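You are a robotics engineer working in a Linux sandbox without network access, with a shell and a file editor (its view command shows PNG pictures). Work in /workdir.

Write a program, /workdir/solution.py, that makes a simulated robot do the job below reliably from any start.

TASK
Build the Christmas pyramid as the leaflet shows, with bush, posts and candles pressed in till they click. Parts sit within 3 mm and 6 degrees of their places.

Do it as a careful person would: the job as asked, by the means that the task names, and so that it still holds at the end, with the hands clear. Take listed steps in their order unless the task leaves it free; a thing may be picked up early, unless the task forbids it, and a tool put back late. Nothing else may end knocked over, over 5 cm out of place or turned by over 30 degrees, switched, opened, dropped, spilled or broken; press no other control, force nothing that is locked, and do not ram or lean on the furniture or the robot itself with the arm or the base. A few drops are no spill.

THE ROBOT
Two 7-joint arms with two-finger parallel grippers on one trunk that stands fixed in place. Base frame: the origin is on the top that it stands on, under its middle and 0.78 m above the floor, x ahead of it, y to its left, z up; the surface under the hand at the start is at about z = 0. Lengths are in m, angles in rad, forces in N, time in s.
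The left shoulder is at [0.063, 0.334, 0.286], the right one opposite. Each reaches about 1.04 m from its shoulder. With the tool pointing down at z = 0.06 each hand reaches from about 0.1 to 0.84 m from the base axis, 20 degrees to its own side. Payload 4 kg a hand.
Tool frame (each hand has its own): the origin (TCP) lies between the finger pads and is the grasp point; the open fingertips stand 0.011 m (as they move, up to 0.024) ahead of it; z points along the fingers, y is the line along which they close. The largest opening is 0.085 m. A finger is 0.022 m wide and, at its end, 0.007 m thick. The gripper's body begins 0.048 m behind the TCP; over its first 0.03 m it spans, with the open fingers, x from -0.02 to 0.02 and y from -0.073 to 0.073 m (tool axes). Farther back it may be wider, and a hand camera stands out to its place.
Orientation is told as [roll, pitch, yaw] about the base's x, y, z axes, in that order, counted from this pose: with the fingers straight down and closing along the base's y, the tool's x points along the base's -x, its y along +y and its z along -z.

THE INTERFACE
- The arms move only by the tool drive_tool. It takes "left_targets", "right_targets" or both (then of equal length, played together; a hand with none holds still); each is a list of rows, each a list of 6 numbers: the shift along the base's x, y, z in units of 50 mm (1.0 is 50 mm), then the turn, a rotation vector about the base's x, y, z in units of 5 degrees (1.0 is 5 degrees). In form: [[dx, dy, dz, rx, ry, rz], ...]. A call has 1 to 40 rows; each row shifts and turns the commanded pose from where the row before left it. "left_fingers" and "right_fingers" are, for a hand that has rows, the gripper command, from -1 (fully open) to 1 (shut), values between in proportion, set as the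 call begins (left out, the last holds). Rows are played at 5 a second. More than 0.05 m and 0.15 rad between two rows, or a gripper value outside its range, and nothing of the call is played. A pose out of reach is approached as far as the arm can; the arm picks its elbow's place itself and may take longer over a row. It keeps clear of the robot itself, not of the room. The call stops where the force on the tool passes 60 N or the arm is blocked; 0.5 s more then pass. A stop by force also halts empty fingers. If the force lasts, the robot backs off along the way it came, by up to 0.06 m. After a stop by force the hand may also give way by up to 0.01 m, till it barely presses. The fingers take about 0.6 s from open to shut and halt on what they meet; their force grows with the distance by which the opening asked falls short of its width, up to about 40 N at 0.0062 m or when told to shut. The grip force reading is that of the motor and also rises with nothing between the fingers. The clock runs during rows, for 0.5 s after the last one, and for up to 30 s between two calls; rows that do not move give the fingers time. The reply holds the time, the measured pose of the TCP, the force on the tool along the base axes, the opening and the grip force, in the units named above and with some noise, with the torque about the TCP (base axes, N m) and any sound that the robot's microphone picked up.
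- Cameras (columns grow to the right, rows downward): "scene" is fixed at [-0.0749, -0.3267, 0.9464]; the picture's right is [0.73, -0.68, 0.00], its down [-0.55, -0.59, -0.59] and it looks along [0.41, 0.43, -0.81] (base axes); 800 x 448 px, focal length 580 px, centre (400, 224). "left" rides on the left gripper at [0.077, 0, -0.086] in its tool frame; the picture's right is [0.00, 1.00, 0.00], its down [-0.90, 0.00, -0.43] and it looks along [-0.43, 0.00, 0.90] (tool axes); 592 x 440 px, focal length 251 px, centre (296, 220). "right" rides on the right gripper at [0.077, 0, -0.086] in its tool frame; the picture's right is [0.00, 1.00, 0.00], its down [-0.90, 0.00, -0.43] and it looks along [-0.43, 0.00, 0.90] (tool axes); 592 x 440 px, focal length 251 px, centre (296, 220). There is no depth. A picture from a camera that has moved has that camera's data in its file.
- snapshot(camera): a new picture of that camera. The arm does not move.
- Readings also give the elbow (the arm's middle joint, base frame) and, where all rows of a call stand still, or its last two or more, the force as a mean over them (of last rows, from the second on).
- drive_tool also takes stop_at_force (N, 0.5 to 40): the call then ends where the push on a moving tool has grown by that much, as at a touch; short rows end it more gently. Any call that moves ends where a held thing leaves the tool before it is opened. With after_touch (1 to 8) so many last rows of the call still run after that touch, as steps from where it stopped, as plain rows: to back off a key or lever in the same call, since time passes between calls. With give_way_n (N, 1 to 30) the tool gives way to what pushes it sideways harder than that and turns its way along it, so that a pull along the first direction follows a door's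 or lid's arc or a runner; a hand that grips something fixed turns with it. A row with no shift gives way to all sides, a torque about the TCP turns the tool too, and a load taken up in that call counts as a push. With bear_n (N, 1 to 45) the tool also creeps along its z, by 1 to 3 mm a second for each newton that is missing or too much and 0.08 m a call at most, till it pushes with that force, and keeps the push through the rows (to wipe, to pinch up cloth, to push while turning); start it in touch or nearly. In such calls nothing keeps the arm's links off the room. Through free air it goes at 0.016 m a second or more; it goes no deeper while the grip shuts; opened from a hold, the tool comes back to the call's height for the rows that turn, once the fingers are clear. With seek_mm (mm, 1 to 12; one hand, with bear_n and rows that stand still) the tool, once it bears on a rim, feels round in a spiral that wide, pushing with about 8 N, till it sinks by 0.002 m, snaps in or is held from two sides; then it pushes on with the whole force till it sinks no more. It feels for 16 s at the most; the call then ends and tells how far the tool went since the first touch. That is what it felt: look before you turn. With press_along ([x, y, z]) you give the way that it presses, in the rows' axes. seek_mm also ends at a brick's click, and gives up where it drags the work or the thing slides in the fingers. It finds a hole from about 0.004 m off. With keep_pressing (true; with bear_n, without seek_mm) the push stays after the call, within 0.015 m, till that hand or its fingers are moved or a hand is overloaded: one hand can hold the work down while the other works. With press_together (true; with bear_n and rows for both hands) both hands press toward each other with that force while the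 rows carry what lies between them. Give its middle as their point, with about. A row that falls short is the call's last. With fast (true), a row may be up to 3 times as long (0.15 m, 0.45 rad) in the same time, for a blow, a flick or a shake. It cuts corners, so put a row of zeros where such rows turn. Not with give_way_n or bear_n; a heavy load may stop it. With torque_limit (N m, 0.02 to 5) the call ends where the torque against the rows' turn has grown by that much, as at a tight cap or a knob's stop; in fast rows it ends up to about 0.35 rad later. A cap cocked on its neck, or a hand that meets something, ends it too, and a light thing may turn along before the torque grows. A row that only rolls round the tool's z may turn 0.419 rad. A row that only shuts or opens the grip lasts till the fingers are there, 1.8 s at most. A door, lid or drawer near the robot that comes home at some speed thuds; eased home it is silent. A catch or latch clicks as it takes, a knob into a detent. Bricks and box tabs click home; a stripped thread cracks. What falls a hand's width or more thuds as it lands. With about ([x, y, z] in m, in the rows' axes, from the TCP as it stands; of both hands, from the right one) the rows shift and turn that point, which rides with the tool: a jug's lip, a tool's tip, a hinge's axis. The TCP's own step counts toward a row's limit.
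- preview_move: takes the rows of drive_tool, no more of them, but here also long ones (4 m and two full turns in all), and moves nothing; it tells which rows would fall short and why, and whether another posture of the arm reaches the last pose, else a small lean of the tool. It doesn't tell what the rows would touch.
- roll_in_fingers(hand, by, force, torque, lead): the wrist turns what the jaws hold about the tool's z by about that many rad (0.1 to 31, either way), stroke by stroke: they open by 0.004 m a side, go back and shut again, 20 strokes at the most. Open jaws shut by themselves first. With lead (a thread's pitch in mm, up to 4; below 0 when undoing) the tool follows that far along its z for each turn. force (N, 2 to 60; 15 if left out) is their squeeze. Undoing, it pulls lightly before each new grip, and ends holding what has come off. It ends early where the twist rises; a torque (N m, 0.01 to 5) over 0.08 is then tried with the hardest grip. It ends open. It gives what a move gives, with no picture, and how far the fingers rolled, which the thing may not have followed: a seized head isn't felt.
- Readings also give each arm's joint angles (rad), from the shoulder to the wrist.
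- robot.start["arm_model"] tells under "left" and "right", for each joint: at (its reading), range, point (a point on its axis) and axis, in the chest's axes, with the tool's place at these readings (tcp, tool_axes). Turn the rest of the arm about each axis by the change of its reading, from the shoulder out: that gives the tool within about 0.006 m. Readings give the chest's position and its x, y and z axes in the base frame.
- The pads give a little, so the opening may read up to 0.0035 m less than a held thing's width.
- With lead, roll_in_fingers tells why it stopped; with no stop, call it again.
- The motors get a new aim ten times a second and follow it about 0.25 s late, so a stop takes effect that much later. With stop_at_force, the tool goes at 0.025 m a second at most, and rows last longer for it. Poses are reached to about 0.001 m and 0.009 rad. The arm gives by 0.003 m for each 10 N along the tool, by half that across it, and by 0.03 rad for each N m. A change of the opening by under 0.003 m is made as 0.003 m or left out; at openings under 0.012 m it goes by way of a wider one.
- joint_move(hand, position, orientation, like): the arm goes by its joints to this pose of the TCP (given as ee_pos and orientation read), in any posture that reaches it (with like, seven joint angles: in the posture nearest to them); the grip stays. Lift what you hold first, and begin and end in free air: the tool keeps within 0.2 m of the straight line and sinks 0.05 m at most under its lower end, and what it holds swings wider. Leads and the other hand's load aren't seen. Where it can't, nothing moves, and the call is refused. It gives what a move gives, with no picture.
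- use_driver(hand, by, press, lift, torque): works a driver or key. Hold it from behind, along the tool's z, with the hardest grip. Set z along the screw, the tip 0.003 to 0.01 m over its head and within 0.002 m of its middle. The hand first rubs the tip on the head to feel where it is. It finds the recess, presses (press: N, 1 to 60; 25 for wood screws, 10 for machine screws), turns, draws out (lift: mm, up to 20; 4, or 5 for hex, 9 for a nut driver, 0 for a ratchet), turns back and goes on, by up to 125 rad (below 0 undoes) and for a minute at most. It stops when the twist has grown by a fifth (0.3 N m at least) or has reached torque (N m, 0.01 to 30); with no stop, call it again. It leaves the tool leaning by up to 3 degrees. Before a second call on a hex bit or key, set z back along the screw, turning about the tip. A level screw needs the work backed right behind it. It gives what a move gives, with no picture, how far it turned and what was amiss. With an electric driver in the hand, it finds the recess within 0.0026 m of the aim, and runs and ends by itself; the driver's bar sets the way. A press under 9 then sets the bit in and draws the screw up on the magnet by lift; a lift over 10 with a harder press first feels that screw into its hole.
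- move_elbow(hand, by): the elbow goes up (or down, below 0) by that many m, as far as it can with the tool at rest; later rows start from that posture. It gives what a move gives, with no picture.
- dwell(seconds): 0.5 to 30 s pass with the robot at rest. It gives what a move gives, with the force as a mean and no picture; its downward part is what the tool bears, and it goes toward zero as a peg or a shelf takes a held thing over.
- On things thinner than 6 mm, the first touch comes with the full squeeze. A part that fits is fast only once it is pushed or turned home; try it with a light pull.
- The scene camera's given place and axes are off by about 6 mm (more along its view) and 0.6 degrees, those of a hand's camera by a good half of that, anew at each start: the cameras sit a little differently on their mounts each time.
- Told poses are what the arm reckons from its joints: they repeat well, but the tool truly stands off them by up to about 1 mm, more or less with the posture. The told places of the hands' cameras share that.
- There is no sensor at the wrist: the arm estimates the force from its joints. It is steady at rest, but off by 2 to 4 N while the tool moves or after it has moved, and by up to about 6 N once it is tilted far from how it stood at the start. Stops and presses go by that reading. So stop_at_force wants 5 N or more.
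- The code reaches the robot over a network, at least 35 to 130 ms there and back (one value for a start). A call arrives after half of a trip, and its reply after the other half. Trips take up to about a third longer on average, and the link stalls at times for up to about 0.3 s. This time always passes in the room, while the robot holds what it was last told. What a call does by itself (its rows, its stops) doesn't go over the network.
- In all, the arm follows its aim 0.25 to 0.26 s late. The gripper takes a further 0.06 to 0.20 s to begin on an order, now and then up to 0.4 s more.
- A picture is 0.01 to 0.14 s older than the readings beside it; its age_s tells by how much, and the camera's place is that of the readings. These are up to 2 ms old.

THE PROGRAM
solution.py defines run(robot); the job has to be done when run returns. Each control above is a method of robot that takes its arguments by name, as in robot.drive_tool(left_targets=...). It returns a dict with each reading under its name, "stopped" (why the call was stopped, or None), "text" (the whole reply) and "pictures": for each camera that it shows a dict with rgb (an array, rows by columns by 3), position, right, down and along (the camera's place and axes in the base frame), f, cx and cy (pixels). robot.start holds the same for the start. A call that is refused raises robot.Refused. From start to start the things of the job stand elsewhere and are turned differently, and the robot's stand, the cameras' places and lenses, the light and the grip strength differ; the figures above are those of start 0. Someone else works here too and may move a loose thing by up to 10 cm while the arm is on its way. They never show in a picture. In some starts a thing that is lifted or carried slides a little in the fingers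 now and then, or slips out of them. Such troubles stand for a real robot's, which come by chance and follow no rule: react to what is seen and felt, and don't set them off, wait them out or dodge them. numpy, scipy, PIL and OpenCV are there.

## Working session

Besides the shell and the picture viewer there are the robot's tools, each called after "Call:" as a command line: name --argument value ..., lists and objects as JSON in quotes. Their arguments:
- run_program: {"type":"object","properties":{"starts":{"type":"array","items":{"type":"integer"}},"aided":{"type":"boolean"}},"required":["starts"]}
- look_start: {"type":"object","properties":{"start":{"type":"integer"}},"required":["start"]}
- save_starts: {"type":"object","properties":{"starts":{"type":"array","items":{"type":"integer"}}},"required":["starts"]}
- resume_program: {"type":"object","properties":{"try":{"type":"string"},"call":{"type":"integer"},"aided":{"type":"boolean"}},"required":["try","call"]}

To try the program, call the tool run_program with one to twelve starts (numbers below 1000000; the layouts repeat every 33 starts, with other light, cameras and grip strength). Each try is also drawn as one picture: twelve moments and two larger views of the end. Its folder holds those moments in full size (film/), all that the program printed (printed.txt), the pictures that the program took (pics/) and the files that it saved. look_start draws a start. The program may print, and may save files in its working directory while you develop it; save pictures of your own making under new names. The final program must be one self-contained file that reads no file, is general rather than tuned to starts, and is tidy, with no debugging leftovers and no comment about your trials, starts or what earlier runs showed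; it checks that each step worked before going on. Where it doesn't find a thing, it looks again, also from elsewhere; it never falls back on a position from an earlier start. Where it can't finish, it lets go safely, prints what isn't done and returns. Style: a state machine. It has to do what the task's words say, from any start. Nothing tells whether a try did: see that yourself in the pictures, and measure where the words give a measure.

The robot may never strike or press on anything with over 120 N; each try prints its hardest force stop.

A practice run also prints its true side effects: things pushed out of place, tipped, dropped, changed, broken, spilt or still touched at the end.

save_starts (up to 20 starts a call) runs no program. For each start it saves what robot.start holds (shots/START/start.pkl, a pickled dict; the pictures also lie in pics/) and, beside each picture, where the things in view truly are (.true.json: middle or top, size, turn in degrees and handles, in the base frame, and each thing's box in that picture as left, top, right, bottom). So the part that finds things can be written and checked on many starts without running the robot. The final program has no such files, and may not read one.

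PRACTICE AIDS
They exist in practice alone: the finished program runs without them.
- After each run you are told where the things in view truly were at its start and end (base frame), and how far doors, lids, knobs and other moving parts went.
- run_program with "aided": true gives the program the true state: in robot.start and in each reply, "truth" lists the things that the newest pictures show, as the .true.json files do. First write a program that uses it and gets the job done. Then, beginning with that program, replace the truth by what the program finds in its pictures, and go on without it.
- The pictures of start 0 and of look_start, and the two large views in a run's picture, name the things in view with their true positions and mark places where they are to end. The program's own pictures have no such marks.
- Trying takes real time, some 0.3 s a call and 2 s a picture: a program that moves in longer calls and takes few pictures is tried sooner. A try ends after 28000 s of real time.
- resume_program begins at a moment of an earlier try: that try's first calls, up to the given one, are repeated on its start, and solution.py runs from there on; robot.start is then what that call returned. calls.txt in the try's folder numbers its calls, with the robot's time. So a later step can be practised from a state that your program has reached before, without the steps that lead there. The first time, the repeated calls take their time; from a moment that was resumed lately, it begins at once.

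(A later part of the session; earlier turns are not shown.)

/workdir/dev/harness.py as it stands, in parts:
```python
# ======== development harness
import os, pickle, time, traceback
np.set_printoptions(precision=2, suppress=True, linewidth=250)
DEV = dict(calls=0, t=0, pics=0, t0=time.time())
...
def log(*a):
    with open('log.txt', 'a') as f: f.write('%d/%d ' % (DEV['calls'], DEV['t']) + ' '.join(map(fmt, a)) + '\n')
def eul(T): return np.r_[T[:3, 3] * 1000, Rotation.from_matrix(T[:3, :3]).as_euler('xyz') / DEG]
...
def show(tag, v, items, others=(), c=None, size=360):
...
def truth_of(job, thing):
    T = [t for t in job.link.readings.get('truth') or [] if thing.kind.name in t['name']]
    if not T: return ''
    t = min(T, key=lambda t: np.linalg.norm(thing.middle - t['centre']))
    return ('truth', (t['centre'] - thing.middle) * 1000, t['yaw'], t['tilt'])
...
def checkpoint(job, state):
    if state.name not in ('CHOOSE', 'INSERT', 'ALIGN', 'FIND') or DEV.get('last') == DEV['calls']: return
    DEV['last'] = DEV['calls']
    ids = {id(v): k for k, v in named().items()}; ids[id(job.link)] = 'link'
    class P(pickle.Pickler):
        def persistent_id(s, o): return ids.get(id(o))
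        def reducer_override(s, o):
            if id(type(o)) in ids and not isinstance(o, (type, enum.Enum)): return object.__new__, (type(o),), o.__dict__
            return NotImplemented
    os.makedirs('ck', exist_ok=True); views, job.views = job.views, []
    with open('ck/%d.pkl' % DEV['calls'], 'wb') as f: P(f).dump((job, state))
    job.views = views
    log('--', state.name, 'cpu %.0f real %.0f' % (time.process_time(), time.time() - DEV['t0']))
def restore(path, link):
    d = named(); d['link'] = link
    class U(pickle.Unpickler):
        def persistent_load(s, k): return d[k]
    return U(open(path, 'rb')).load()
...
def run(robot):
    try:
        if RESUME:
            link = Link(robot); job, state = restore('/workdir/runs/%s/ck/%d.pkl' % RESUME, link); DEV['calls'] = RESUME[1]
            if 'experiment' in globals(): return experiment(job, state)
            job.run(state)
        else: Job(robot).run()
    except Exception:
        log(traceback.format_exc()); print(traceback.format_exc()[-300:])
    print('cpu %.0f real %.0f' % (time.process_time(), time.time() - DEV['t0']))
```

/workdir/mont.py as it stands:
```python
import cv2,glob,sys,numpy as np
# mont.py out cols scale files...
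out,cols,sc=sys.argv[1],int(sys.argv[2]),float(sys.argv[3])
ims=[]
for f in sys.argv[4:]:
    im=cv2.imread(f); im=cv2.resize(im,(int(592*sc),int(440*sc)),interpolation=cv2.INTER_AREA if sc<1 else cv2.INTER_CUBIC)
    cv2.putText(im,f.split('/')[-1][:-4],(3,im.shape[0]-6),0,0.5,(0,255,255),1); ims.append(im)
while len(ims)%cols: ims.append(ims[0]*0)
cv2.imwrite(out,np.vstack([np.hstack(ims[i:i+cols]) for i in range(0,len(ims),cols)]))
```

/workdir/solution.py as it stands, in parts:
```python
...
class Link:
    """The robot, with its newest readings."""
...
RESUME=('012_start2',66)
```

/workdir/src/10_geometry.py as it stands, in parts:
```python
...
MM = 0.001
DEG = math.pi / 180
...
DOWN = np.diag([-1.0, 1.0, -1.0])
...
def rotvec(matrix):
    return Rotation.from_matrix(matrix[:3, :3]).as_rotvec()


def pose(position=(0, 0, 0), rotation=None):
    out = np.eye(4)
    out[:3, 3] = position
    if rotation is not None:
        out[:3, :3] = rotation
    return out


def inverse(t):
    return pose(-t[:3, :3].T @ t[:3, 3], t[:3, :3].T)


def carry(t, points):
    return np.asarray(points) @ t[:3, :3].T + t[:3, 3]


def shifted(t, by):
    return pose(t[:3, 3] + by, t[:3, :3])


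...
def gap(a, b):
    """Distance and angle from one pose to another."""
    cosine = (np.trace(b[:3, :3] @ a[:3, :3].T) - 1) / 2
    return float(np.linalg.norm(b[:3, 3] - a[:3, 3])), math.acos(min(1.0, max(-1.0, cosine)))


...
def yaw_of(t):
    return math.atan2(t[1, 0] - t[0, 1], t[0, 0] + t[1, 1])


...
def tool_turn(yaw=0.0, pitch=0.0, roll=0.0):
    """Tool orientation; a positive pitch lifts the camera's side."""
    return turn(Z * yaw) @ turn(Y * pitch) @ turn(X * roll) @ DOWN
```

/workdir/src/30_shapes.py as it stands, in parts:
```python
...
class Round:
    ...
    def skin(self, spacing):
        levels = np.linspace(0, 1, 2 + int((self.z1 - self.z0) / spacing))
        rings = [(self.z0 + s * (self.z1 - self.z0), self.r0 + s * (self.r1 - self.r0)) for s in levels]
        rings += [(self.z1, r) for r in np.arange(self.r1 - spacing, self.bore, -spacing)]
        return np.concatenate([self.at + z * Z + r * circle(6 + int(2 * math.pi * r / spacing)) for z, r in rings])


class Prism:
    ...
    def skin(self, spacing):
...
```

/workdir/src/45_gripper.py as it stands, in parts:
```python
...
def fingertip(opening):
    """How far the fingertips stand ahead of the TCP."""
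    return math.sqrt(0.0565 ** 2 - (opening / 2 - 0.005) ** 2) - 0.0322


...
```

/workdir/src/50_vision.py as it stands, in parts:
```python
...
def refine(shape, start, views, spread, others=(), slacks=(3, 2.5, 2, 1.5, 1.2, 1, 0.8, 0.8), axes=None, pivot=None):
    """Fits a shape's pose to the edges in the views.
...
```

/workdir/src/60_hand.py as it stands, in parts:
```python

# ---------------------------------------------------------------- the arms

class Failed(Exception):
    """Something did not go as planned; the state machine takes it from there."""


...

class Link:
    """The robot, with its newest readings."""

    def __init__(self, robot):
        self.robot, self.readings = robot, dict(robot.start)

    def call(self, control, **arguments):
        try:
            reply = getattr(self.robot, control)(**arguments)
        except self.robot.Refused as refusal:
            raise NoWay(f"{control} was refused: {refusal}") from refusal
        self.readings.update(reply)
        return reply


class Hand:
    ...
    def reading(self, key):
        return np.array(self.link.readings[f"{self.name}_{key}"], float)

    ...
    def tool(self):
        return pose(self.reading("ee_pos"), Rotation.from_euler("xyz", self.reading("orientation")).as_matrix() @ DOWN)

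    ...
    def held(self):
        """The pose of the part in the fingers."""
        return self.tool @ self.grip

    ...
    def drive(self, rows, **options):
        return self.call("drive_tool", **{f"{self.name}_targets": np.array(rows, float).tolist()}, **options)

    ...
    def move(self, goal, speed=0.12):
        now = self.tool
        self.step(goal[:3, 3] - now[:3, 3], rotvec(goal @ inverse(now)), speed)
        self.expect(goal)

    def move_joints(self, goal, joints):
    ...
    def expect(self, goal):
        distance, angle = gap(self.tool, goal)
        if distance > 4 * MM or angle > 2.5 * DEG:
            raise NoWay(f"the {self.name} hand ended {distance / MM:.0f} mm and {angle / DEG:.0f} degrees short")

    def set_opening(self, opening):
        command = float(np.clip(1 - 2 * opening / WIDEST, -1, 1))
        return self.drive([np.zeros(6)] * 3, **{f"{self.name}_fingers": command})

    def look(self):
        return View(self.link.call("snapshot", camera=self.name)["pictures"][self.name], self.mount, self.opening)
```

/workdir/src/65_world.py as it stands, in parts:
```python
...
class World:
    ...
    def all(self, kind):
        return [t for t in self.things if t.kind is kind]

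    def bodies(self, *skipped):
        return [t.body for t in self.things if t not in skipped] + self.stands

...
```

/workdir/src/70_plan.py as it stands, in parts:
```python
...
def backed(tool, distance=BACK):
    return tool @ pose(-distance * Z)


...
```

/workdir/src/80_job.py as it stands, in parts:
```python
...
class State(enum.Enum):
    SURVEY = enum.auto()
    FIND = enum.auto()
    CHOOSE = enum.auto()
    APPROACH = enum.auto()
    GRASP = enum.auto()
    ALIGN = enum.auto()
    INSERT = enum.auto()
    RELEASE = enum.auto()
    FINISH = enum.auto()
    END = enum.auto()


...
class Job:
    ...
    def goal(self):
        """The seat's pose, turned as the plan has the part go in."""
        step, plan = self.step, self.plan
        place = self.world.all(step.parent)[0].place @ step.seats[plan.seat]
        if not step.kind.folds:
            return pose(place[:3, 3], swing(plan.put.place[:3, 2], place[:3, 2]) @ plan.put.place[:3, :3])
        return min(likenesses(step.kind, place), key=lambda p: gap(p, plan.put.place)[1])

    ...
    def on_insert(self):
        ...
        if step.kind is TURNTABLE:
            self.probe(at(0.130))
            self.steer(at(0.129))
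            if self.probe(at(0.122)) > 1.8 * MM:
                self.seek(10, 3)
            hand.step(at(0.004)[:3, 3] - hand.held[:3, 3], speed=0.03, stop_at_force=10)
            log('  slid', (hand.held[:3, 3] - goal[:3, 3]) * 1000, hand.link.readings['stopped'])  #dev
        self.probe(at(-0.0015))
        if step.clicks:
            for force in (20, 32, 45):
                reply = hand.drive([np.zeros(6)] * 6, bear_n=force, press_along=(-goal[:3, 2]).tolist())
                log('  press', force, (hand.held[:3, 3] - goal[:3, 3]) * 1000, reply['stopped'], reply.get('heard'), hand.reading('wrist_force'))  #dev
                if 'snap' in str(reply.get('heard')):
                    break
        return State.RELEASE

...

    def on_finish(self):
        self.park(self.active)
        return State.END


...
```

```bash
cd /workdir; cat runs/013_start2/log.txt; cat runs/013_start2/printed.txt; head -3 runs/013_start2/calls.txt; tail -3 runs/013_start2/calls.txt
```

```text
67/142   miss [0.13 0.51 -0.00]
68/143   miss [0.31 -0.06 -0.00]
69/144   miss [0.09 0.08 0.00]
70/145   probe 6.93 short 0.14 off [0.16 -0.01 0.00] [-0.70 -0.40 -0.50] None
71/146   probe 5.64 short 3.14 off [0.25 -0.22 0.00] [-2.3 -1.2 7.3] None
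72/148 press20 [-0.2 -0.7 34.5] [-3.5 -3.2 17.7] 19.00 None None
72/148 t: 148.3
left_ee_pos: [0.3003, 0.6297, 0.3298]
left_orientation: [-0.005, 0.0, -2.642]
left_wrist_force: [0.7, 0.9, 0.1]
left_mean force: [0.7, 0.88, 0.09]
left_moment: [0.1, 0.17, -0.1]
left_grip_width: 0.0853
left_finger_force: 0.1
left_joint angles: [-0.838, 0.178, 0.07, 1.588, -0.009, 1.375, 0.408]
left_elbow: [0.106, 0.3889, 0.7]
right_ee_pos: [0.3607, -0.0806, 0.0632]
right_orientation: [0.015, 0.038, -1.041]
right_wrist_force: [-3.5, -3.2, 17.7]
right_mean force: [-3.77, -2.8, 16.83]
right_moment: [0.04, 0.08, 0.05]
right_grip_width: 0.019
right_finger_force: 38.7
right_joint angles: [0.648, 0.559, -0.017, 2.046, -0.052, 0.517, 1.484]
right_elbow: [0.2409, -0.2, 0.6429]
right joints allow a turn about the tool's z of: [5.585, -2.793]
chest position: [0.0, -0.0, 0.2859]
chest axes: [[1.0, 0.0, 0.0002], [0.0, 1.0, 0.0], [-0.0002, 0.0, 1.0]]
73/149 dwell [-0.2 -0.7 34.4] [-3.4 -3.0 17.7] 19.00 None None
74/150 zero [-0.2 -0.7 34.4] [-3.3 -2.9 17.7] 19.00 None None
75/151 up2 [-0.1 -0.7 34.5] [-2.6 -2.9 14.5] 19.00 None None
76/153 open [-0.3 -0.7 34.6] [0.90 0.10 -0.30] 35.70 None None
77/154 up30 [-0.8 -1.1 58.7] [0.60 -0.70 1.30] 35.70 None None
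78/155 shut [-0.8 -1.0 58.7] [0.70 -0.70 1.30] 0.00 None None
79/156 over [0.4 -0.3 51.2] [1.70 -0.40 0.90] 0.00 None None
80/157 touch [0.6 -0.4 48.5] [1.2 -2.1 6.9] 0.00 None None
81/159 press15 [0.7 -0.3 48.2] [0.1 -3.9 15.3] 0.00 None None
82/161   ! drive_tool None snap
82/161 press25 [0.5 -0.4 47.5] [-2.9 -4.2 24.5] 0.00 snap None
83/162 press35 [0.8 -0.2 47.3] [-5.3 -6.1 35.9] 0.00 None None
84/164 press45 [1.2 0.1 47.4] [-6.8 -7.3 44.7] 0.00 None None
84/164 t: 164.1
left_ee_pos: [0.3002, 0.6297, 0.3299]
left_orientation: [-0.004, 0.0, -2.642]
left_wrist_force: [0.7, 0.9, 0.1]
left_mean force: [0.7, 0.8, 0.09]
left_moment: [0.1, 0.16, -0.1]
left_grip_width: 0.0853
left_finger_force: 0.1
left_joint angles: [-0.838, 0.178, 0.07, 1.588, -0.009, 1.375, 0.408]
left_elbow: [0.106, 0.3889, 0.7]
right_ee_pos: [0.3621, -0.0798, 0.0761]
right_orientation: [0.017, 0.028, -1.044]
right_wrist_force: [-6.8, -7.3, 44.7]
right_mean force: [-6.84, -7.28, 43.71]
right_moment: [-0.24, 0.52, -0.1]
right_grip_width: 0.0
right_finger_force: 29.0
right_joint angles: [0.654, 0.532, -0.017, 2.03, -0.033, 0.559, 1.456]
right_elbow: [0.2328, -0.204, 0.648]
right joints allow a turn about the tool's z of: [5.585, -2.793]
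chest position: [0.0, -0.0, 0.2859]
chest axes: [[1.0, 0.0, 0.0005], [0.0, 1.0, -0.0001], [-0.0005, 0.0001, 1.0]]
85/165 dwell [1.5 0.2 47.4] [-6.4 -7.2 44.5] 0.00 None None
86/166 up30 [0.0 -0.4 57.5] [1.60 -1.20 2.30] 0.00 None None
87/167 up10 [0.7 0.0 68.2] [1.50 -0.40 0.30] 0.00 None None
88/167 (truth [-0.09 0.41 2.00] 141.00 0)
1 6.6 s joint_move
2 11.8 s joint_move
3 11.9 s snapshot
86 166.4 s drive_tool
87 167.4 s drive_tool
88 167.4 s snapshot
```

```bash
cd /workdir; python3 - <<'E'
import re
p='dev/harness.py'; s=open(p).read()
s=s.replace("""    job.views = views
""","""    job.views = views
    r = job.link.readings
    with open('ck/index.txt', 'a') as f: f.write(' '.join(map(str, [DEV['calls'], r['t'], *r['left_joint angles'], *r['right_joint angles']])) + '\\n')
""")
s=s.replace("""        if RESUME:
            link = Link(robot); job, state = restore('/workdir/runs/%s/ck/%d.pkl' % RESUME, link); DEV['calls'] = RESUME[1]
""","""        if robot.start['t'] > 0:
            r = robot.start; key = np.r_[r['t'], r['left_joint angles'], r['right_joint angles']]
            found = [(np.abs((row[1:] - key) * np.r_[0.01, np.ones(14)]).sum(), os.path.dirname(f), int(row[0])) for f in glob.glob('/workdir/runs/*/ck/index.txt') for row in np.loadtxt(f, ndmin=2)]
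            d, folder, n = min(found); log('resume', d * 1000, folder, n)
            link = Link(robot); job, state = restore('%s/%d.pkl' % (folder, n), link); DEV['calls'] = n
""")
s=s.replace("import os, pickle,","import glob, os, pickle,")
s=s.replace("    DEV['last'] = DEV['calls']\n","    DEV['last'] = DEV['calls']\n    if job.step and state.name == 'CHOOSE' and STOP(job): raise SystemError('stop')\n" if False else "    DEV['last'] = DEV['calls']\n")
s=s.replace("""    log('--', state.name, 'cpu %.0f real %.0f' % (time.process_time(), time.time() - DEV['t0']))
""","""    log('--', state.name, 'cpu %.0f real %.0f' % (time.process_time(), time.time() - DEV['t0']))
    if state.name == 'CHOOSE' and sum(bool(t.parent) for t in job.world.things) >= STOP: raise Stop()
class Stop(BaseException): pass
""")
s=s.replace("    except Exception:\n","    except Stop: pass\n    except Exception:\n")
open(p,'w').write(s)
E
cat > build.sh <<'E'
#!/bin/bash
# build.sh            final program
# build.sh dev [stop after N fitted parts [extra.py]]     (resume finds its checkpoint by itself)
cd /workdir
if [ "$1" = dev ]; then
  cat src/*.py dev/harness.py $3 > solution.py
  echo "STOP=${2:-99}" >> solution.py
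else cat src/*.py | grep -v '#dev$' > solution.py; fi
python3 -c "import ast;ast.parse(open('solution.py').read())" && wc -l solution.py
E
python3 mont.py v/a.jpg 4 1 runs/012_start2/o/*.jpg
```

```text
(no output)
```

View /workdir/v/a.jpg

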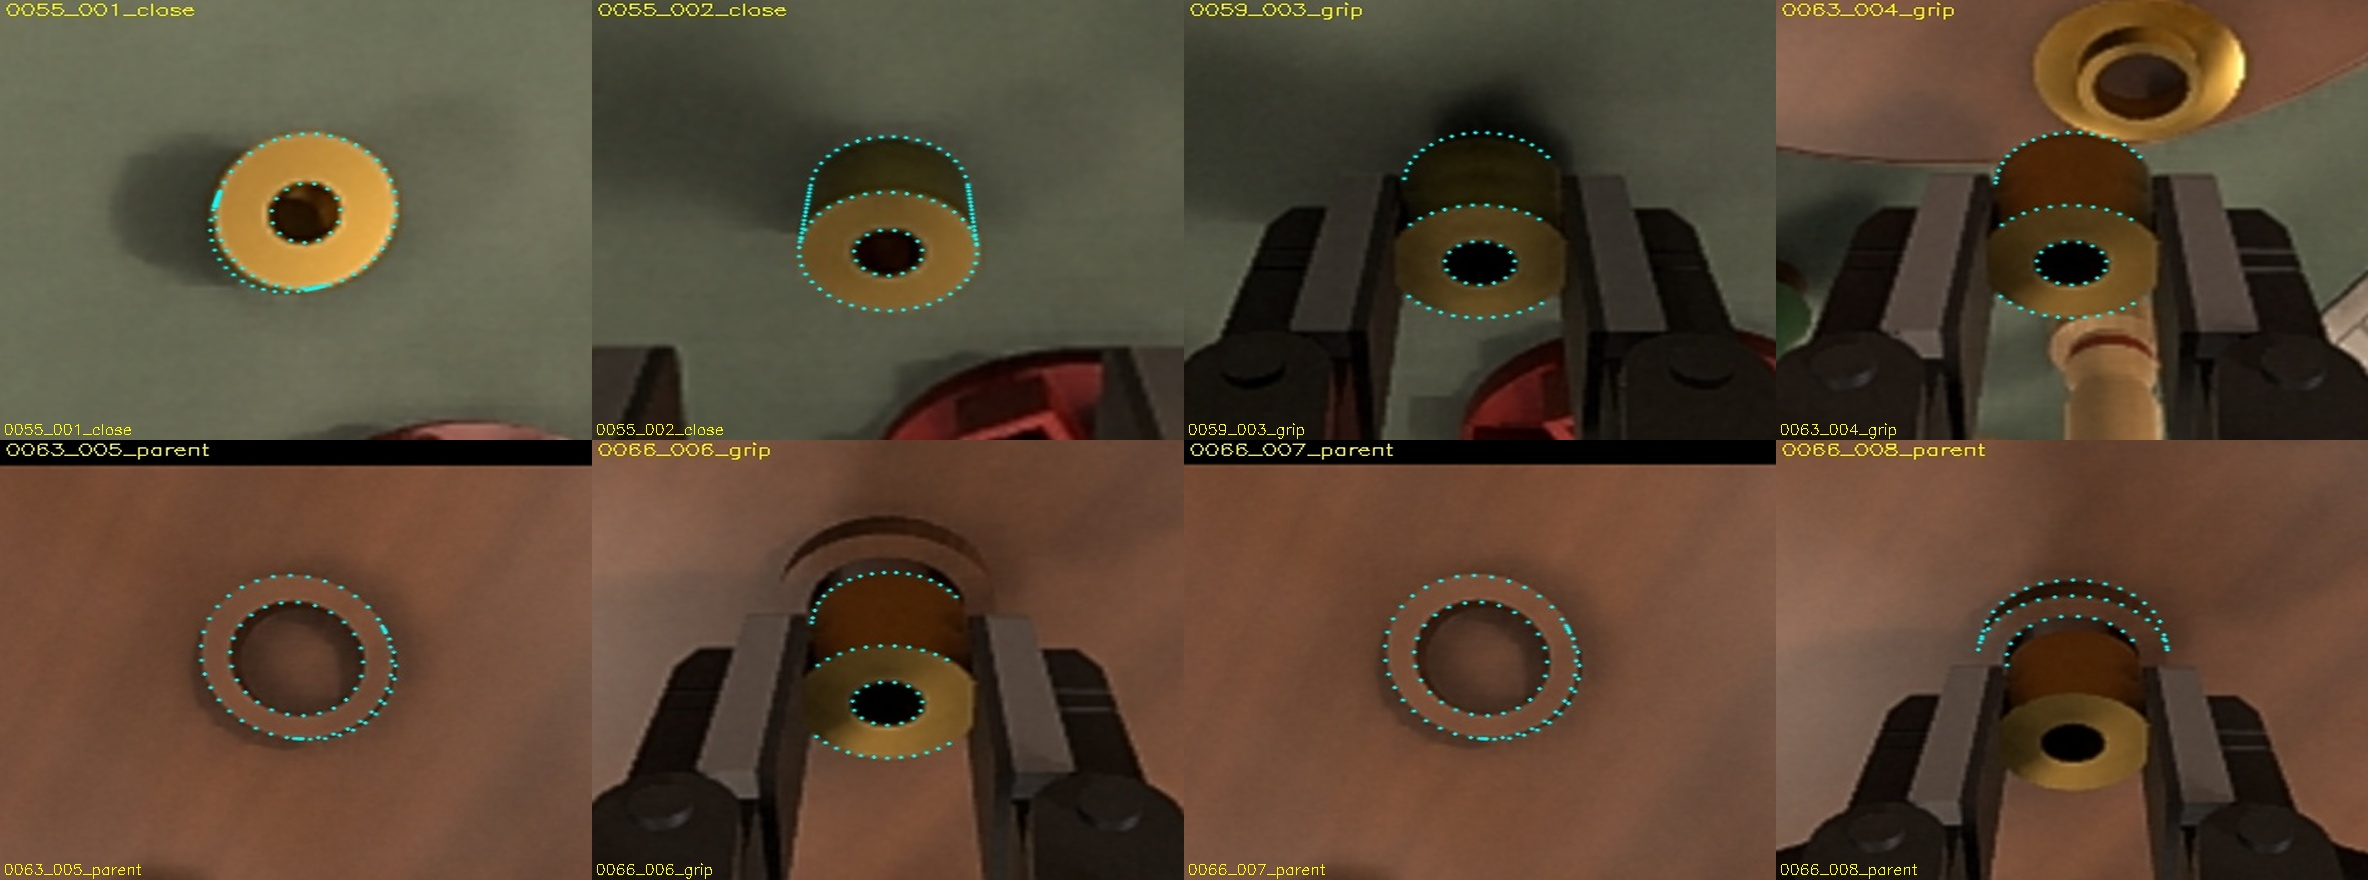

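```bash
cd /workdir; cat > m.py <<'E'
import sys,cv2,numpy as np
# m.py cols size files... -> v/a.jpg (square tiles)
cols,size=int(sys.argv[1]),int(sys.argv[2]); ims=[cv2.resize(cv2.imread(f),(size,size),interpolation=cv2.INTER_AREA) for f in sys.argv[3:]]
while len(ims)%cols: ims.append(ims[0]*0)
cv2.imwrite('/workdir/v/a.jpg',np.vstack([np.hstack(ims[i:i+cols]) for i in range(0,len(ims),cols)]))
E
python3 - <<'E'
p='/workdir/src/60_hand.py'; s=open(p).read()
s=s.replace("""        now = self.tool
        self.step(goal[:3, 3] - now[:3, 3], rotvec(goal @ inverse(now)), speed)
        self.expect(goal)
""","""        for _ in range(2):
            now = self.tool
            stopped = self.step(goal[:3, 3] - now[:3, 3], rotvec(goal @ inverse(now)), speed)["stopped"]
            if stopped or gap(self.tool, goal)[0] < 1.5 * MM:
                break
        self.expect(goal)

    def press(self, force, direction):
        \"\"\"Bears on what the tool touches; tells whether a click was heard.\"\"\"
        return clicked(self.drive([np.zeros(6)] * 5, bear_n=force, press_along=direction.tolist()))

    def ease(self, direction, idle):
        \"\"\"Takes back a push, given the force reading of the free hand.\"\"\"
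        for _ in range(3):
            push = (idle - self.reading("wrist_force")) @ direction
            if push < 4:
                break
            self.step(-direction * push * GIVE, speed=0.05)
""")
s=s.replace("""class Link:""","""def clicked(reply):
    return any(word in str(reply.get("heard")) for word in ("snap", "click"))


class Link:""")
s=s.replace("# ---------------------------------------------------------------- the arms\n","# ---------------------------------------------------------------- the arms\n\nGIVE = 0.4 * MM     # by which an arm yields to each newton\n\n")
open(p,'w').write(s)
p='/workdir/src/80_job.py'; s=open(p).read()
a=s.index("        if step.clicks:\n            for force in (20, 32, 45)"); b=s.index("    def on_finish")
s=s[:a]+'''        self.home = not step.clicks or hand.press(20, -goal[:3, 2])
        log('  pressed', self.home, (hand.held[:3, 3] - goal[:3, 3]) * 1000, hand.reading('wrist_force'))  #dev
        hand.ease(-goal[:3, 2], np.zeros(3))
        return State.RELEASE

    def on_release(self):
        world, plan, step = self.world, self.plan, self.step
        hand, thing = plan.hand, plan.thing
        hand.load = None
        reply = hand.set_opening(plan.put.opening)
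        hand.move(backed(hand.tool), 0.06)
        thing.place, thing.parent, thing.seat = self.goal(), world.all(step.parent)[0], plan.seat
        views = [hand.look()]
        fit = refine(thing.kind.shape, thing.place, views, [1.5 * MM] * 3 + [2 * DEG] * 3, world.bodies(thing))
        log('placed', fit.score, fit.count, eul(inverse(thing.place) @ fit.place), reply.get('heard'), truth_of(self, thing))  #dev
        show('placed', views[0], [(thing.kind.shape, fit.place)], world.bodies(thing))  #dev
        self.seen = fit.place
        return State.CHOOSE if self.home else State.PRESS

    def on_press(self):
        hand, thing = self.plan.hand, self.plan.thing
        height = thing.kind.shape.skin[:, 2].max()
        top = np.r_[carry(self.seen, height * Z)[:2], carry(thing.place, height * Z)[2]]
        touch = pose(top + fingertip(0) * Z, tool_turn(yaw_of(hand.tool @ pose(rotation=DOWN))))
        hand.move(shifted(touch, 0.02 * Z))
        hand.set_opening(0)
        hand.move(shifted(touch, 0.004 * Z), 0.04)
        idle = hand.reading("wrist_force")
        hand.step(-0.005 * Z, speed=0.02)
        for force in (15, 30, 45):
            done = hand.press(force, -Z)
            log('  top', force, done, (hand.tool[:3, 3] - touch[:3, 3]) * 1000, hand.reading('wrist_force'))  #dev
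            if done:
                break
        hand.ease(-Z, idle)
        hand.move(shifted(touch, 0.03 * Z))
        return State.CHOOSE

'''+s[b:]
s=s.replace("    RELEASE = enum.auto()\n","    RELEASE = enum.auto()\n    PRESS = enum.auto()\n")
open(p,'w').write(s)
E
./build.sh dev 6
```

```text
1687 solution.py
```

Call:
run_program --starts '[2,0,7]' --aided true

```text
start 2: the program ran to its end; ended at 203 s after 117 calls; force stops 0; side effects: none; picture: runs/014_start2/film.png
truly, at the start (base frame, m): pyramid foot middle [0.36, -0.08, 0.025], turned -90.0 degrees; steel spindle middle [0.47, -0.33, 0.097], turned -90.0 degrees; white turntable middle [0.253, -0.44, 0.023], turned 178.0 degrees; turned spruce middle [0.402, -0.232, 0.038], turned -90.0 degrees; turned spruce middle [0.402, -0.284, 0.038], turned -90.0 degrees; turned spruce middle [0.402, -0.336, 0.038], turned -90.0 degrees; cross beam middle [0.151, -0.085, 0.014], turned 138.0 degrees; red hub middle [0.401, 0.08, 0.027], turned -98.0 degrees; wooden vane middle [0.233, 0.336, 0.016], turned 148.0 degrees; wooden vane middle [0.253, 0.216, 0.022], turned -90.0 degrees; wooden vane middle [0.253, 0.15, 0.022], turned -90.0 degrees; wooden vane middle [0.332, 0.373, 0.013], turned 159.0 degrees; wooden vane middle [0.413, 0.216, 0.022], turned -90.0 degrees; wooden vane middle [0.413, 0.15, 0.022], turned -90.0 degrees; brass bush middle [0.337, 0.092, 0.021], turned 163.0 degrees; turned post middle [0.47, -0.21, 0.083], turned -90.0 degrees
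truly, at the end (base frame, m): pyramid foot middle [0.36, -0.08, 0.025], turned -90.0 degrees; steel spindle middle [0.36, -0.08, 0.12], turned -79.0 degrees; white turntable middle [0.253, -0.44, 0.023], turned 178.0 degrees; turned spruce middle [0.402, -0.232, 0.038], turned -90.0 degrees; turned spruce middle [0.402, -0.284, 0.038], turned -90.0 degrees; turned spruce middle [0.402, -0.336, 0.038], turned -90.0 degrees; cross beam middle [0.151, -0.085, 0.014], turned 138.0 degrees; red hub middle [0.401, 0.08, 0.027], turned -98.0 degrees; wooden vane middle [0.233, 0.336, 0.016], turned 148.0 degrees; wooden vane middle [0.253, 0.216, 0.022], turned -90.0 degrees; wooden vane middle [0.253, 0.15, 0.022], turned -90.0 degrees; wooden vane middle [0.332, 0.373, 0.013], turned 159.0 degrees; wooden vane middle [0.413, 0.216, 0.022], turned -90.0 degrees; wooden vane middle [0.413, 0.15, 0.022], turned -90.0 degrees; brass bush middle [0.36, -0.08, 0.041], turned 137.0 degrees; turned post middle [0.47, -0.21, 0.083], turned -90.0 degrees
n()
          ~~~~~~~~~~~~~~^^
  File "solution.py", line 1304, in run
    state = getattr(self, "on_" + state.name.lower())()
  File "solution.py", line 1452, in on_choose
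    raise Failed(f"no way to take a {step.kind.name} to its place")
<run_path>.Failed: no way to take a turntable to its place

cpu 57 real 353

start 0: the program ran to its end; ended at 399 s after 182 calls; force stops 1, the hardest at 63 N; side effects: pyr tree0 is still touched; picture: runs/014_start0/film.png
truly, at the start (base frame, m): pyramid foot middle [0.36, 0.12, 0.025], turned -90.0 degrees; steel spindle middle [0.47, -0.13, 0.097], turned -90.0 degrees; white turntable middle [0.497, -0.24, 0.023], turned -69.0 degrees; turned spruce middle [0.402, -0.032, 0.038], turned -90.0 degrees; turned spruce middle [0.425, -0.076, 0.038], turned 155.0 degrees; turned spruce middle [0.188, -0.123, 0.038], turned 102.0 degrees; cross beam middle [0.126, 0.129, 0.011], turned -68.0 degrees; red hub middle [0.455, 0.27, 0.027], turned -90.0 degrees; wooden vane middle [0.185, 0.574, 0.007], turned -102.0 degrees; wooden vane middle [0.173, 0.445, 0.012], turned -80.0 degrees; wooden vane middle [0.253, 0.35, 0.022], turned -90.0 degrees; wooden vane middle [0.521, 0.521, 0.007], turned -117.0 degrees; wooden vane middle [0.413, 0.416, 0.022], turned -90.0 degrees; wooden vane middle [0.413, 0.35, 0.022], turned -90.0 degrees; brass bush middle [0.306, 0.279, 0.021], turned -42.0 degrees; turned post middle [0.47, -0.01, 0.083], turned -90.0 degrees
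truly, at the end (base frame, m): pyramid foot middle [0.367, 0.132, 0.025], turned -90.0 degrees; steel spindle middle [0.368, 0.134, 0.12], turned -73.0 degrees; white turntable middle [0.364, 0.101, 0.082], turned -34.0 degrees; turned spruce middle [0.403, -0.031, 0.163], turned -90.0 degrees; turned spruce middle [0.425, -0.076, 0.038], turned 155.0 degrees; turned spruce middle [0.325, 0.119, 0.058], turned -176.0 degrees; cross beam middle [0.126, 0.129, 0.011], turned -68.0 degrees; red hub middle [0.455, 0.27, 0.027], turned -90.0 degrees; wooden vane middle [0.185, 0.574, 0.007], turned -102.0 degrees; wooden vane middle [0.173, 0.445, 0.012], turned -80.0 degrees; wooden vane middle [0.253, 0.35, 0.022], turned -90.0 degrees; wooden vane middle [0.521, 0.521, 0.007], turned -117.0 degrees; wooden vane middle [0.413, 0.416, 0.022], turned -90.0 degrees; wooden vane middle [0.413, 0.35, 0.022], turned -90.0 degrees; brass bush middle [0.367, 0.132, 0.041], turned -74.0 degrees; turned post middle [0.47, -0.01, 0.083], turned -90.0 degrees
 1304, in run
    state = getattr(self, "on_" + state.name.lower())()
  File "solution.py", line 1505, in on_align
    self.measure_grip(views)
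    ~~~~~~~~~~~~~~~~~^^^^^^^
  File "solution.py", line 1345, in measure_grip
    view = views[-1]
           ~~~~~^^^^
IndexError: list index out of range

cpu 166 real 780

start 7: the program ran to its end; ended at 463 s after 228 calls; force stops 0; side effects: none; picture: runs/014_start7/film.png
truly, at the start (base frame, m): pyramid foot middle [0.36, -0.08, 0.025], turned -90.0 degrees; steel spindle middle [0.47, -0.33, 0.097], turned -90.0 degrees; white turntable middle [0.442, -0.423, 0.023], turned -90.0 degrees; turned spruce middle [0.402, -0.232, 0.038], turned -90.0 degrees; turned spruce middle [0.421, -0.289, 0.038], turned -91.0 degrees; turned spruce middle [0.22, -0.415, 0.038], turned -128.0 degrees; cross beam middle [0.166, -0.065, 0.015], turned 52.0 degrees; red hub middle [0.455, 0.07, 0.027], turned -90.0 degrees; wooden vane middle [0.253, 0.282, 0.022], turned -90.0 degrees; wooden vane middle [0.253, 0.216, 0.022], turned -90.0 degrees; wooden vane middle [0.253, 0.15, 0.022], turned -90.0 degrees; wooden vane middle [0.413, 0.282, 0.022], turned -90.0 degrees; wooden vane middle [0.252, 0.392, 0.007], turned 48.0 degrees; wooden vane middle [0.413, 0.15, 0.022], turned -90.0 degrees; brass bush middle [0.266, 0.102, 0.021], turned -168.0 degrees; turned post middle [0.47, -0.21, 0.083], turned -90.0 degrees
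truly, at the end (base frame, m): pyramid foot middle [0.36, -0.08, 0.025], turned -90.0 degrees; steel spindle middle [0.36, -0.08, 0.12], turned -85.0 degrees; white turntable middle [0.36, -0.08, 0.071], turned -168.0 degrees; turned spruce middle [0.352, -0.045, 0.092], turned -134.0 degrees; turned spruce middle [0.394, -0.091, 0.092], turned -32.0 degrees; turned spruce middle [0.334, -0.104, 0.092], turned 130.0 degrees; cross beam middle [0.166, -0.065, 0.015], turned 52.0 degrees; red hub middle [0.455, 0.07, 0.027], turned -90.0 degrees; wooden vane middle [0.253, 0.282, 0.022], turned -90.0 degrees; wooden vane middle [0.253, 0.216, 0.022], turned -90.0 degrees; wooden vane middle [0.253, 0.15, 0.022], turned -90.0 degrees; wooden vane middle [0.413, 0.282, 0.022], turned -90.0 degrees; wooden vane middle [0.252, 0.392, 0.007], turned 48.0 degrees; wooden vane middle [0.413, 0.15, 0.022], turned -90.0 degrees; brass bush middle [0.36, -0.08, 0.041], turned 163.0 degrees; turned post middle [0.47, -0.21, 0.083], turned -90.0 degrees
cpu 126 real 813
```

```bash
cd /workdir; cut -c1-220 runs/014_start7/log.txt | tail -n +14
```

```text
50/96 PLAN bush right seat 0 cost 1.80 0.07 1.73 grasp (0 0 35 0 0 0) take (268 102 43 -4 2 -91) 35.80 put (360 -80 64 0 0 -120) 35.80
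55/132 close 0.84 165.45 [266.3 102.1 9.0 -0.0 -0.0 -90.3] moved [0.9 1.4 1.2 4.4 -2.2 0.0]
58/136 grasped 19.60 of 19.80 [-0.22 -0.06 0.58 0.10 -0.05 -0.15] [0.40 1.30 -1.10]
59/136 grip 0.93 55.00 [1.04 0.35 0.16 -0.01 -2.00 -0.00] tip [-0.16 0.36 0.14]
60/138 -- ALIGN cpu 53 real 216
63/142 grip 0.92 55.00 [0.18 -0.13 0.22 0.03 -0.11 0.00] tip [0.12 -0.15 0.22]
63/142 parent foot 0.84 453.45 [360.7 -79.9 8.5 0.1 0.0 0.1] moved [0.27 -0.28 -0.18 -0.01 0.03 -0.01]
66/144 grip 0.92 55.00 [-0.34 -0.33 0.06 -0.04 0.02 -0.00] tip [-0.33 -0.30 0.07]
66/144 parent foot 0.80 911.36 [360.7 -80.0 8.2 0.1 0.0 0.1] moved [-0.02 -0.10 -0.24 -0.03 0.01 0.00]
66/144 -- INSERT cpu 53 real 229
67/145   miss [-0.95 0.19 -0.00]
68/146   miss [0.05 -0.21 0.00]
69/147   probe 6.83 short -0.07 off [-0.05 0.10 -0.00] [2.10 1.70 -1.10] None
70/149   probe 5.43 short 3.13 off [0.05 -0.00 0.00] [0.0 -0.6 4.1] None
71/150   ! drive_tool None snap
71/150   pressed True [0.45 0.63 -1.66] [-2.7 -0.7 18.8]
75/154 placed 0.93 68.59 [0.28 -0.28 1.25 -0.50 -1.14 0.00] None (truth [-0.67 0.00 1.29] 163.00 0)
75/154 -- CHOOSE cpu 54 real 252
75/154 PLAN spindle right seat 0 cost 0.16 0.08 0.08 grasp (0 0 129 0 0 0) take (471 -330 138 0 0 164) 23.10 put (361 -80 157 0 0 165) 23.10
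80/161 close 0.66 320.93 [470.5 -330.1 8.3 -0.1 -0.1 145.3] moved [0.1 0.5 0.1 -0.0 -0.1 -19.2]
83/165 grasped 8.10 of 7.10 [0.47 -0.56 -0.49 -0.15 0.05 -0.02] [1.40 1.70 -1.70]
84/165 grip 0.64 153.73 [-0.22 0.05 -0.15 -0.00 0.09 0.00] tip [-0.01 0.05 -0.15]
85/166 -- ALIGN cpu 54 real 269
89/174 grip 0.58 160.10 [0.14 -0.10 0.03 -0.26 -0.37 0.00] tip [-0.70 0.48 0.03]
89/174 parent foot 0.77 548.90 [360.3 -79.8 8.3 0.1 0.0 0.1] moved [-0.34 0.19 0.06 0.02 0.00 -0.02]
92/176 grip 0.66 158.65 [0.16 0.09 -0.11 0.14 -0.28 0.00] tip [-0.47 -0.23 -0.10]
92/176 parent foot 0.77 1125.59 [360.2 -79.9 8.6 0.1 -0.0 0.1] moved [-0.16 -0.10 0.36 0.01 -0.01 -0.00]
92/176 -- INSERT cpu 56 real 285
93/177   miss [0.99 -0.31 0.00]
94/178   miss [0.29 0.19 -0.00]
95/179   miss [0.39 0.19 -0.00]
96/180   miss [-0.29 -0.73 -0.00]
97/181   miss [-0.29 -0.73 -0.00]
98/182   miss [-0.19 0.77 0.00]
100/184   probe 6.42 short 0.72 off [-0.41 -0.38 0.00] [2.2 3.0 -0.2] None
101/186   probe 21.22 short 4.62 off [0.27 0.31 0.00] [0.1 1.3 8.3] None
101/186   pressed True [0.3 0.3 3.1] [0.1 1.3 8.3]
105/190 placed 0.69 200.95 [-0.29 -0.29 1.72 -0.27 0.16 0.01] None (truth [-0.1 0.0 3.4] -90.00 0)
105/190 -- CHOOSE cpu 56 real 311
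105/190 PLAN turntable right seat 0 cost 2.87 0.35 1.12 grasp (-13 0 36 0 -42 0) take (456 -423 44 0 -42 -180) 36.00 put (364 -93 91 0 -42 105) 36.00
112/202 close 0.89 789.61 [442.2 -423.0 8.4 -0.1 -0.0 -179.9] moved [0.73 0.37 0.59 -0.06 -0.03 -0.03]
115/206 grasped 19.90 of 20.00 [-0.01 0.37 -0.02 -0.14 0.03 0.07] [2.00 1.90 -0.40]
116/206 grip 0.88 318.81 [-0.42 0.25 0.08 -0.27 0.07 0.55] tip [-0.37 0.55 0.07]
117/207 -- ALIGN cpu 57 real 336
124/220 grip 0.80 319.53 [-0.21 -0.23 -0.09 0.10 -0.07 -0.01] tip [-0.26 -0.30 -0.07]
124/220 parent foot 0.85 487.83 [360.5 -79.8 8.8 0.1 -0.0 0.1] moved [0.34 0.13 0.19 -0.01 -0.01 0.05]
124/220 parent spindle 0.63 395.18 [360.8 -79.6 30.1 -0.3 0.5 165.2] moved [-0.20 -0.27 1.32 -0.17 0.46 0.00]
125/222 -- INSERT cpu 59 real 361
126/223   miss [0.02 0.02 -0.00]
127/224   probe 7.26 short -0.34 off [-0.28 0.07 -0.00] [2.50 1.30 -0.30] None
128/226   probe 15.66 short 0.06 off [-0.32 0.13 0.00] [1.60 1.10 -1.50] None
129/227   miss [0.07 -0.00 -0.00]
130/228   probe 7.20 short 0.10 off [0.24 -0.12 0.00] [1.30 0.90 -1.30] None
131/233   slid [-0.7 -0.8 3.8] None
132/234   probe 5.30 short 2.27 off [-1.10 0.08 0.00] [2.6 2.2 5.0] None
132/234   pressed True [-1.09 0.08 0.76] [2.6 2.2 5.0]
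136/239 placed 0.88 357.41 [0.24 0.67 0.54 0.31 -0.09 0.28] None (truth [-0.39 -0.35 0.86] -165.00 0)
136/239 -- CHOOSE cpu 59 real 399
136/239 PLAN spruce right seat 2 cost 1.66 0.17 0.66 grasp (-7 0 41 0 -25 0) take (422 -296 50 0 -25 90) 38.40 put (401 -93 104 0 -25 150) 38.40
145/280 close 0.63 243.47 [421.4 -288.6 8.8 -0.0 0.0 90.7] moved [-0.10 0.17 0.43 0.01 0.01 1.11]
148/284 grasped 22.10 of 22.40 [0.30 0.18 0.28 -0.08 0.00 0.07] [2.10 2.00 -0.70]
149/284 grip 0.70 104.52 [0.38 0.55 -0.14 0.46 0.29 -0.21] tip [0.58 0.19 -0.20]
150/286 -- ALIGN cpu 91 real 475
154/293 grip 0.75 103.54 [-0.15 0.46 0.26 -0.08 -0.10 0.04] tip [-0.22 0.52 0.29]
154/293 parent foot 0.77 405.54 [359.9 -80.1 7.9 0.1 -0.1 0.1] moved [-0.62 -0.30 -0.92 0.02 -0.07 -0.09]
154/293 parent spindle 0.74 149.46 [359.2 -80.2 31.6 2.1 -5.2 165.0] moved [0.7 0.5 2.4 2.4 -5.7 -0.1]
154/293 parent turntable 0.47 459.10 [361.1 -79.6 56.2 3.6 -1.3 107.4] moved [0.43 0.43 -1.29 -1.93 -0.32 2.40]
159/301 grip 0.66 103.54 [-0.59 -0.08 0.15 -0.07 -0.16 0.03] tip [-0.70 -0.03 0.18]
159/301 parent foot 0.76 818.88 [359.9 -80.0 8.1 0.1 -0.2 0.0] moved [0.02 0.05 0.16 0.00 -0.09 -0.02]
159/301 parent spindle 0.64 215.94 [359.0 -80.3 33.3 2.9 -6.9 164.9] moved [0.29 0.22 1.51 0.81 -1.82 -0.01]
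159/301 parent turntable 0.50 716.87 [359.7 -79.8 55.9 4.9 -2.4 105.0] moved [0.24 1.75 -2.13 -0.64 -1.03 -2.22]
159/301 -- INSERT cpu 93 real 501
160/303   miss [0.08 -0.72 0.00]
161/304   miss [-0.02 0.98 0.00]
162/305   miss [0.28 -0.62 0.00]
163/305   miss [0.02 0.25 0.00]
164/307   probe 6.00 short 2.01 off [0.76 0.40 0.00] [2.10 2.20 2.30] None
165/324   seek [0.85 -0.24 2.75] None None (0.00 -0.00 -0.00)
166/325   probe 4.32 short 4.02 off [1.27 -0.55 0.00] [-0.6 3.0 16.1] None
166/325   pressed True [1.13 -0.53 2.42] [-0.6 3.0 16.1]
171/330 placed 0.76 126.73 [0.5 1.1 3.8 -1.2 3.1 -0.0] None (truth [-2.6 -0.4 3.4] -30.00 1)
171/330 -- CHOOSE cpu 93 real 594
171/330 PLAN spruce right seat 0 cost 1.50 0.62 0.48 grasp (4 0 43 0 12 0) take (401 -228 51 0 12 120) 32.40 put (356 -43 106 6 12 76) 38.40
178/360 close 0.58 207.00 [402.3 -232.0 9.6 0.0 -0.0 120.0] moved [-0.30 0.41 1.06 0.02 -0.00 0.00]
181/364 grasped 22.40 of 22.40 [-0.55 0.55 -0.89 0.09 -0.07 0.17] [1.80 0.90 0.40]
182/364 grip 0.74 84.15 [-0.70 0.45 -0.62 0.31 0.06 0.07] tip [-0.65 0.22 -0.61]
183/365 -- ALIGN cpu 113 real 648
187/374 grip 0.75 78.92 [0.33 0.06 -0.28 -0.10 -0.32 -0.02] tip [0.09 0.14 -0.31]
187/374 parent foot 0.79 396.59 [360.2 -79.8 8.4 0.1 -0.2 0.1] moved [0.28 0.17 0.31 -0.02 -0.00 0.10]
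187/374 parent spindle 0.24 89.55 [359.0 -80.6 33.7 5.2 -7.4 164.7] moved [0.20 0.55 0.05 2.22 -0.54 -0.26]
187/374 parent turntable 0.85 337.52 [360.0 -79.9 56.6 1.4 -0.5 104.4] moved [-0.2 0.1 0.4 -3.5 1.8 -0.9]
190/377 grip 0.73 79.27 [0.19 0.24 -0.17 0.01 0.35 0.00] tip [0.45 0.23 -0.14]
190/377 parent foot 0.74 853.68 [360.1 -79.7 8.6 0.1 -0.2 0.1] moved [-0.05 0.17 0.25 -0.01 0.01 -0.04]
190/377 parent spindle 0.37 188.84 [359.1 -80.6 33.9 6.1 -6.2 164.6] moved [-0.0 0.7 0.0 3.1 0.7 -0.4]
190/377 parent turntable 0.82 602.09 [360.0 -79.7 56.9 1.2 -0.5 104.4] moved [-0.67 0.08 -0.01 -1.08 -2.98 0.13]
190/377 -- INSERT cpu 115 real 669
191/379   miss [-0.68 -0.02 -0.00]
192/380   miss [0.35 -0.64 -0.00]
193/381   miss [-0.23 0.18 -0.00]
194/382   miss [-0.01 -0.07 -0.00]
195/383   probe 7.51 short 0.21 off [-0.13 -0.45 0.00] [2.10 2.40 -0.50] None
196/384   probe 3.41 short 2.62 off [0.45 -0.26 0.00] [1.9 2.0 4.5] None
196/384   pressed True [0.41 -0.25 1.11] [1.9 2.0 4.5]
200/388 placed 0.69 102.00 [-0.30 -1.01 1.53 -0.83 1.20 -0.01] None (truth [0.09 0.87 -0.49] -134.00 1)
200/388 -- CHOOSE cpu 115 real 688
200/388 PLAN spruce right seat 1 cost 2.21 1.31 0.50 grasp (-4 0 43 0 -12 0) take (224 -417 51 0 -12 150) 38.40 put (333 -107 106 1 -11 44) 38.40
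207/410 close 0.64 236.49 [220.6 -415.2 9.2 -0.0 0.0 150.0] moved [0.13 0.27 0.72 -0.00 0.03 -0.10]
210/414 grasped 22.40 of 22.40 [0.09 0.03 -0.61 -0.14 0.00 -0.08] [2.90 2.60 -2.10]
211/414 grip 0.82 95.00 [-0.28 0.50 -0.25 0.48 0.03 -0.10] tip [-0.26 0.13 -0.25]
212/416 -- ALIGN cpu 122 real 726
216/430 grip 0.81 96.00 [0.13 -0.58 -0.05 -0.61 -1.14 0.12] tip [-0.72 -0.11 0.04]
216/430 parent foot 0.82 492.10 [360.4 -79.9 8.4 0.0 -0.2 0.1] moved [0.26 -0.21 -0.24 -0.03 0.01 -0.01]
216/430 parent spindle 0.47 187.32 [360.4 -80.4 33.6 1.6 -1.1 165.0] moved [-0.8 -0.7 0.1 -4.4 5.1 -0.1]
216/430 parent turntable 0.64 311.98 [360.4 -80.1 56.7 -0.4 0.6 101.7] moved [0.2 -1.6 -0.0 4.9 2.6 -2.7]
221/453 grip 0.80 96.00 [0.10 0.38 -0.05 0.04 -0.22 -0.01] tip [-0.07 0.35 -0.03]
221/453 parent foot 0.81 923.55 [360.2 -79.7 8.6 -0.0 -0.1 0.1] moved [-0.16 0.19 0.18 -0.06 0.04 -0.00]
221/453 parent spindle 0.56 251.52 [361.0 -80.5 33.4 0.9 0.8 165.0] moved [-0.78 0.12 -0.39 -0.86 1.94 -0.05]
221/453 parent turntable 0.83 516.57 [360.2 -80.0 56.9 0.6 0.8 102.5] moved [0.3 -0.1 0.4 3.0 0.0 0.8]
221/453 -- INSERT cpu 126 real 789
222/455   miss [0.16 -0.15 0.00]
223/456   probe 6.13 short 3.15 off [-0.12 0.71 0.00] [-1.6 -0.3 7.1] None
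224/458   ! drive_tool stopped in row 3 (right hand): it sank and bears again, or is held from two sides; the commanded pose is now the measured one None
224/458   seek [-0.09 0.54 -0.64] stopped in row 3 (right hand): it sank and bears again, or is held from two sides; the commanded pose is now the measured one None (-0.00 -0.00 -0.01)
225/459   probe 0.87 short 0.67 off [-0.05 0.59 0.00] [0.80 1.50 2.20] None
225/459   pressed True [-0.06 0.57 -0.84] [0.80 1.50 2.20]
228/463 placed 0.74 115.60 [0.10 0.16 0.19 0.00 -0.70 -0.00] None (truth [0.09 -0.30 -0.79] 130.00 0)
228/463 -- CHOOSE cpu 126 real 813
```

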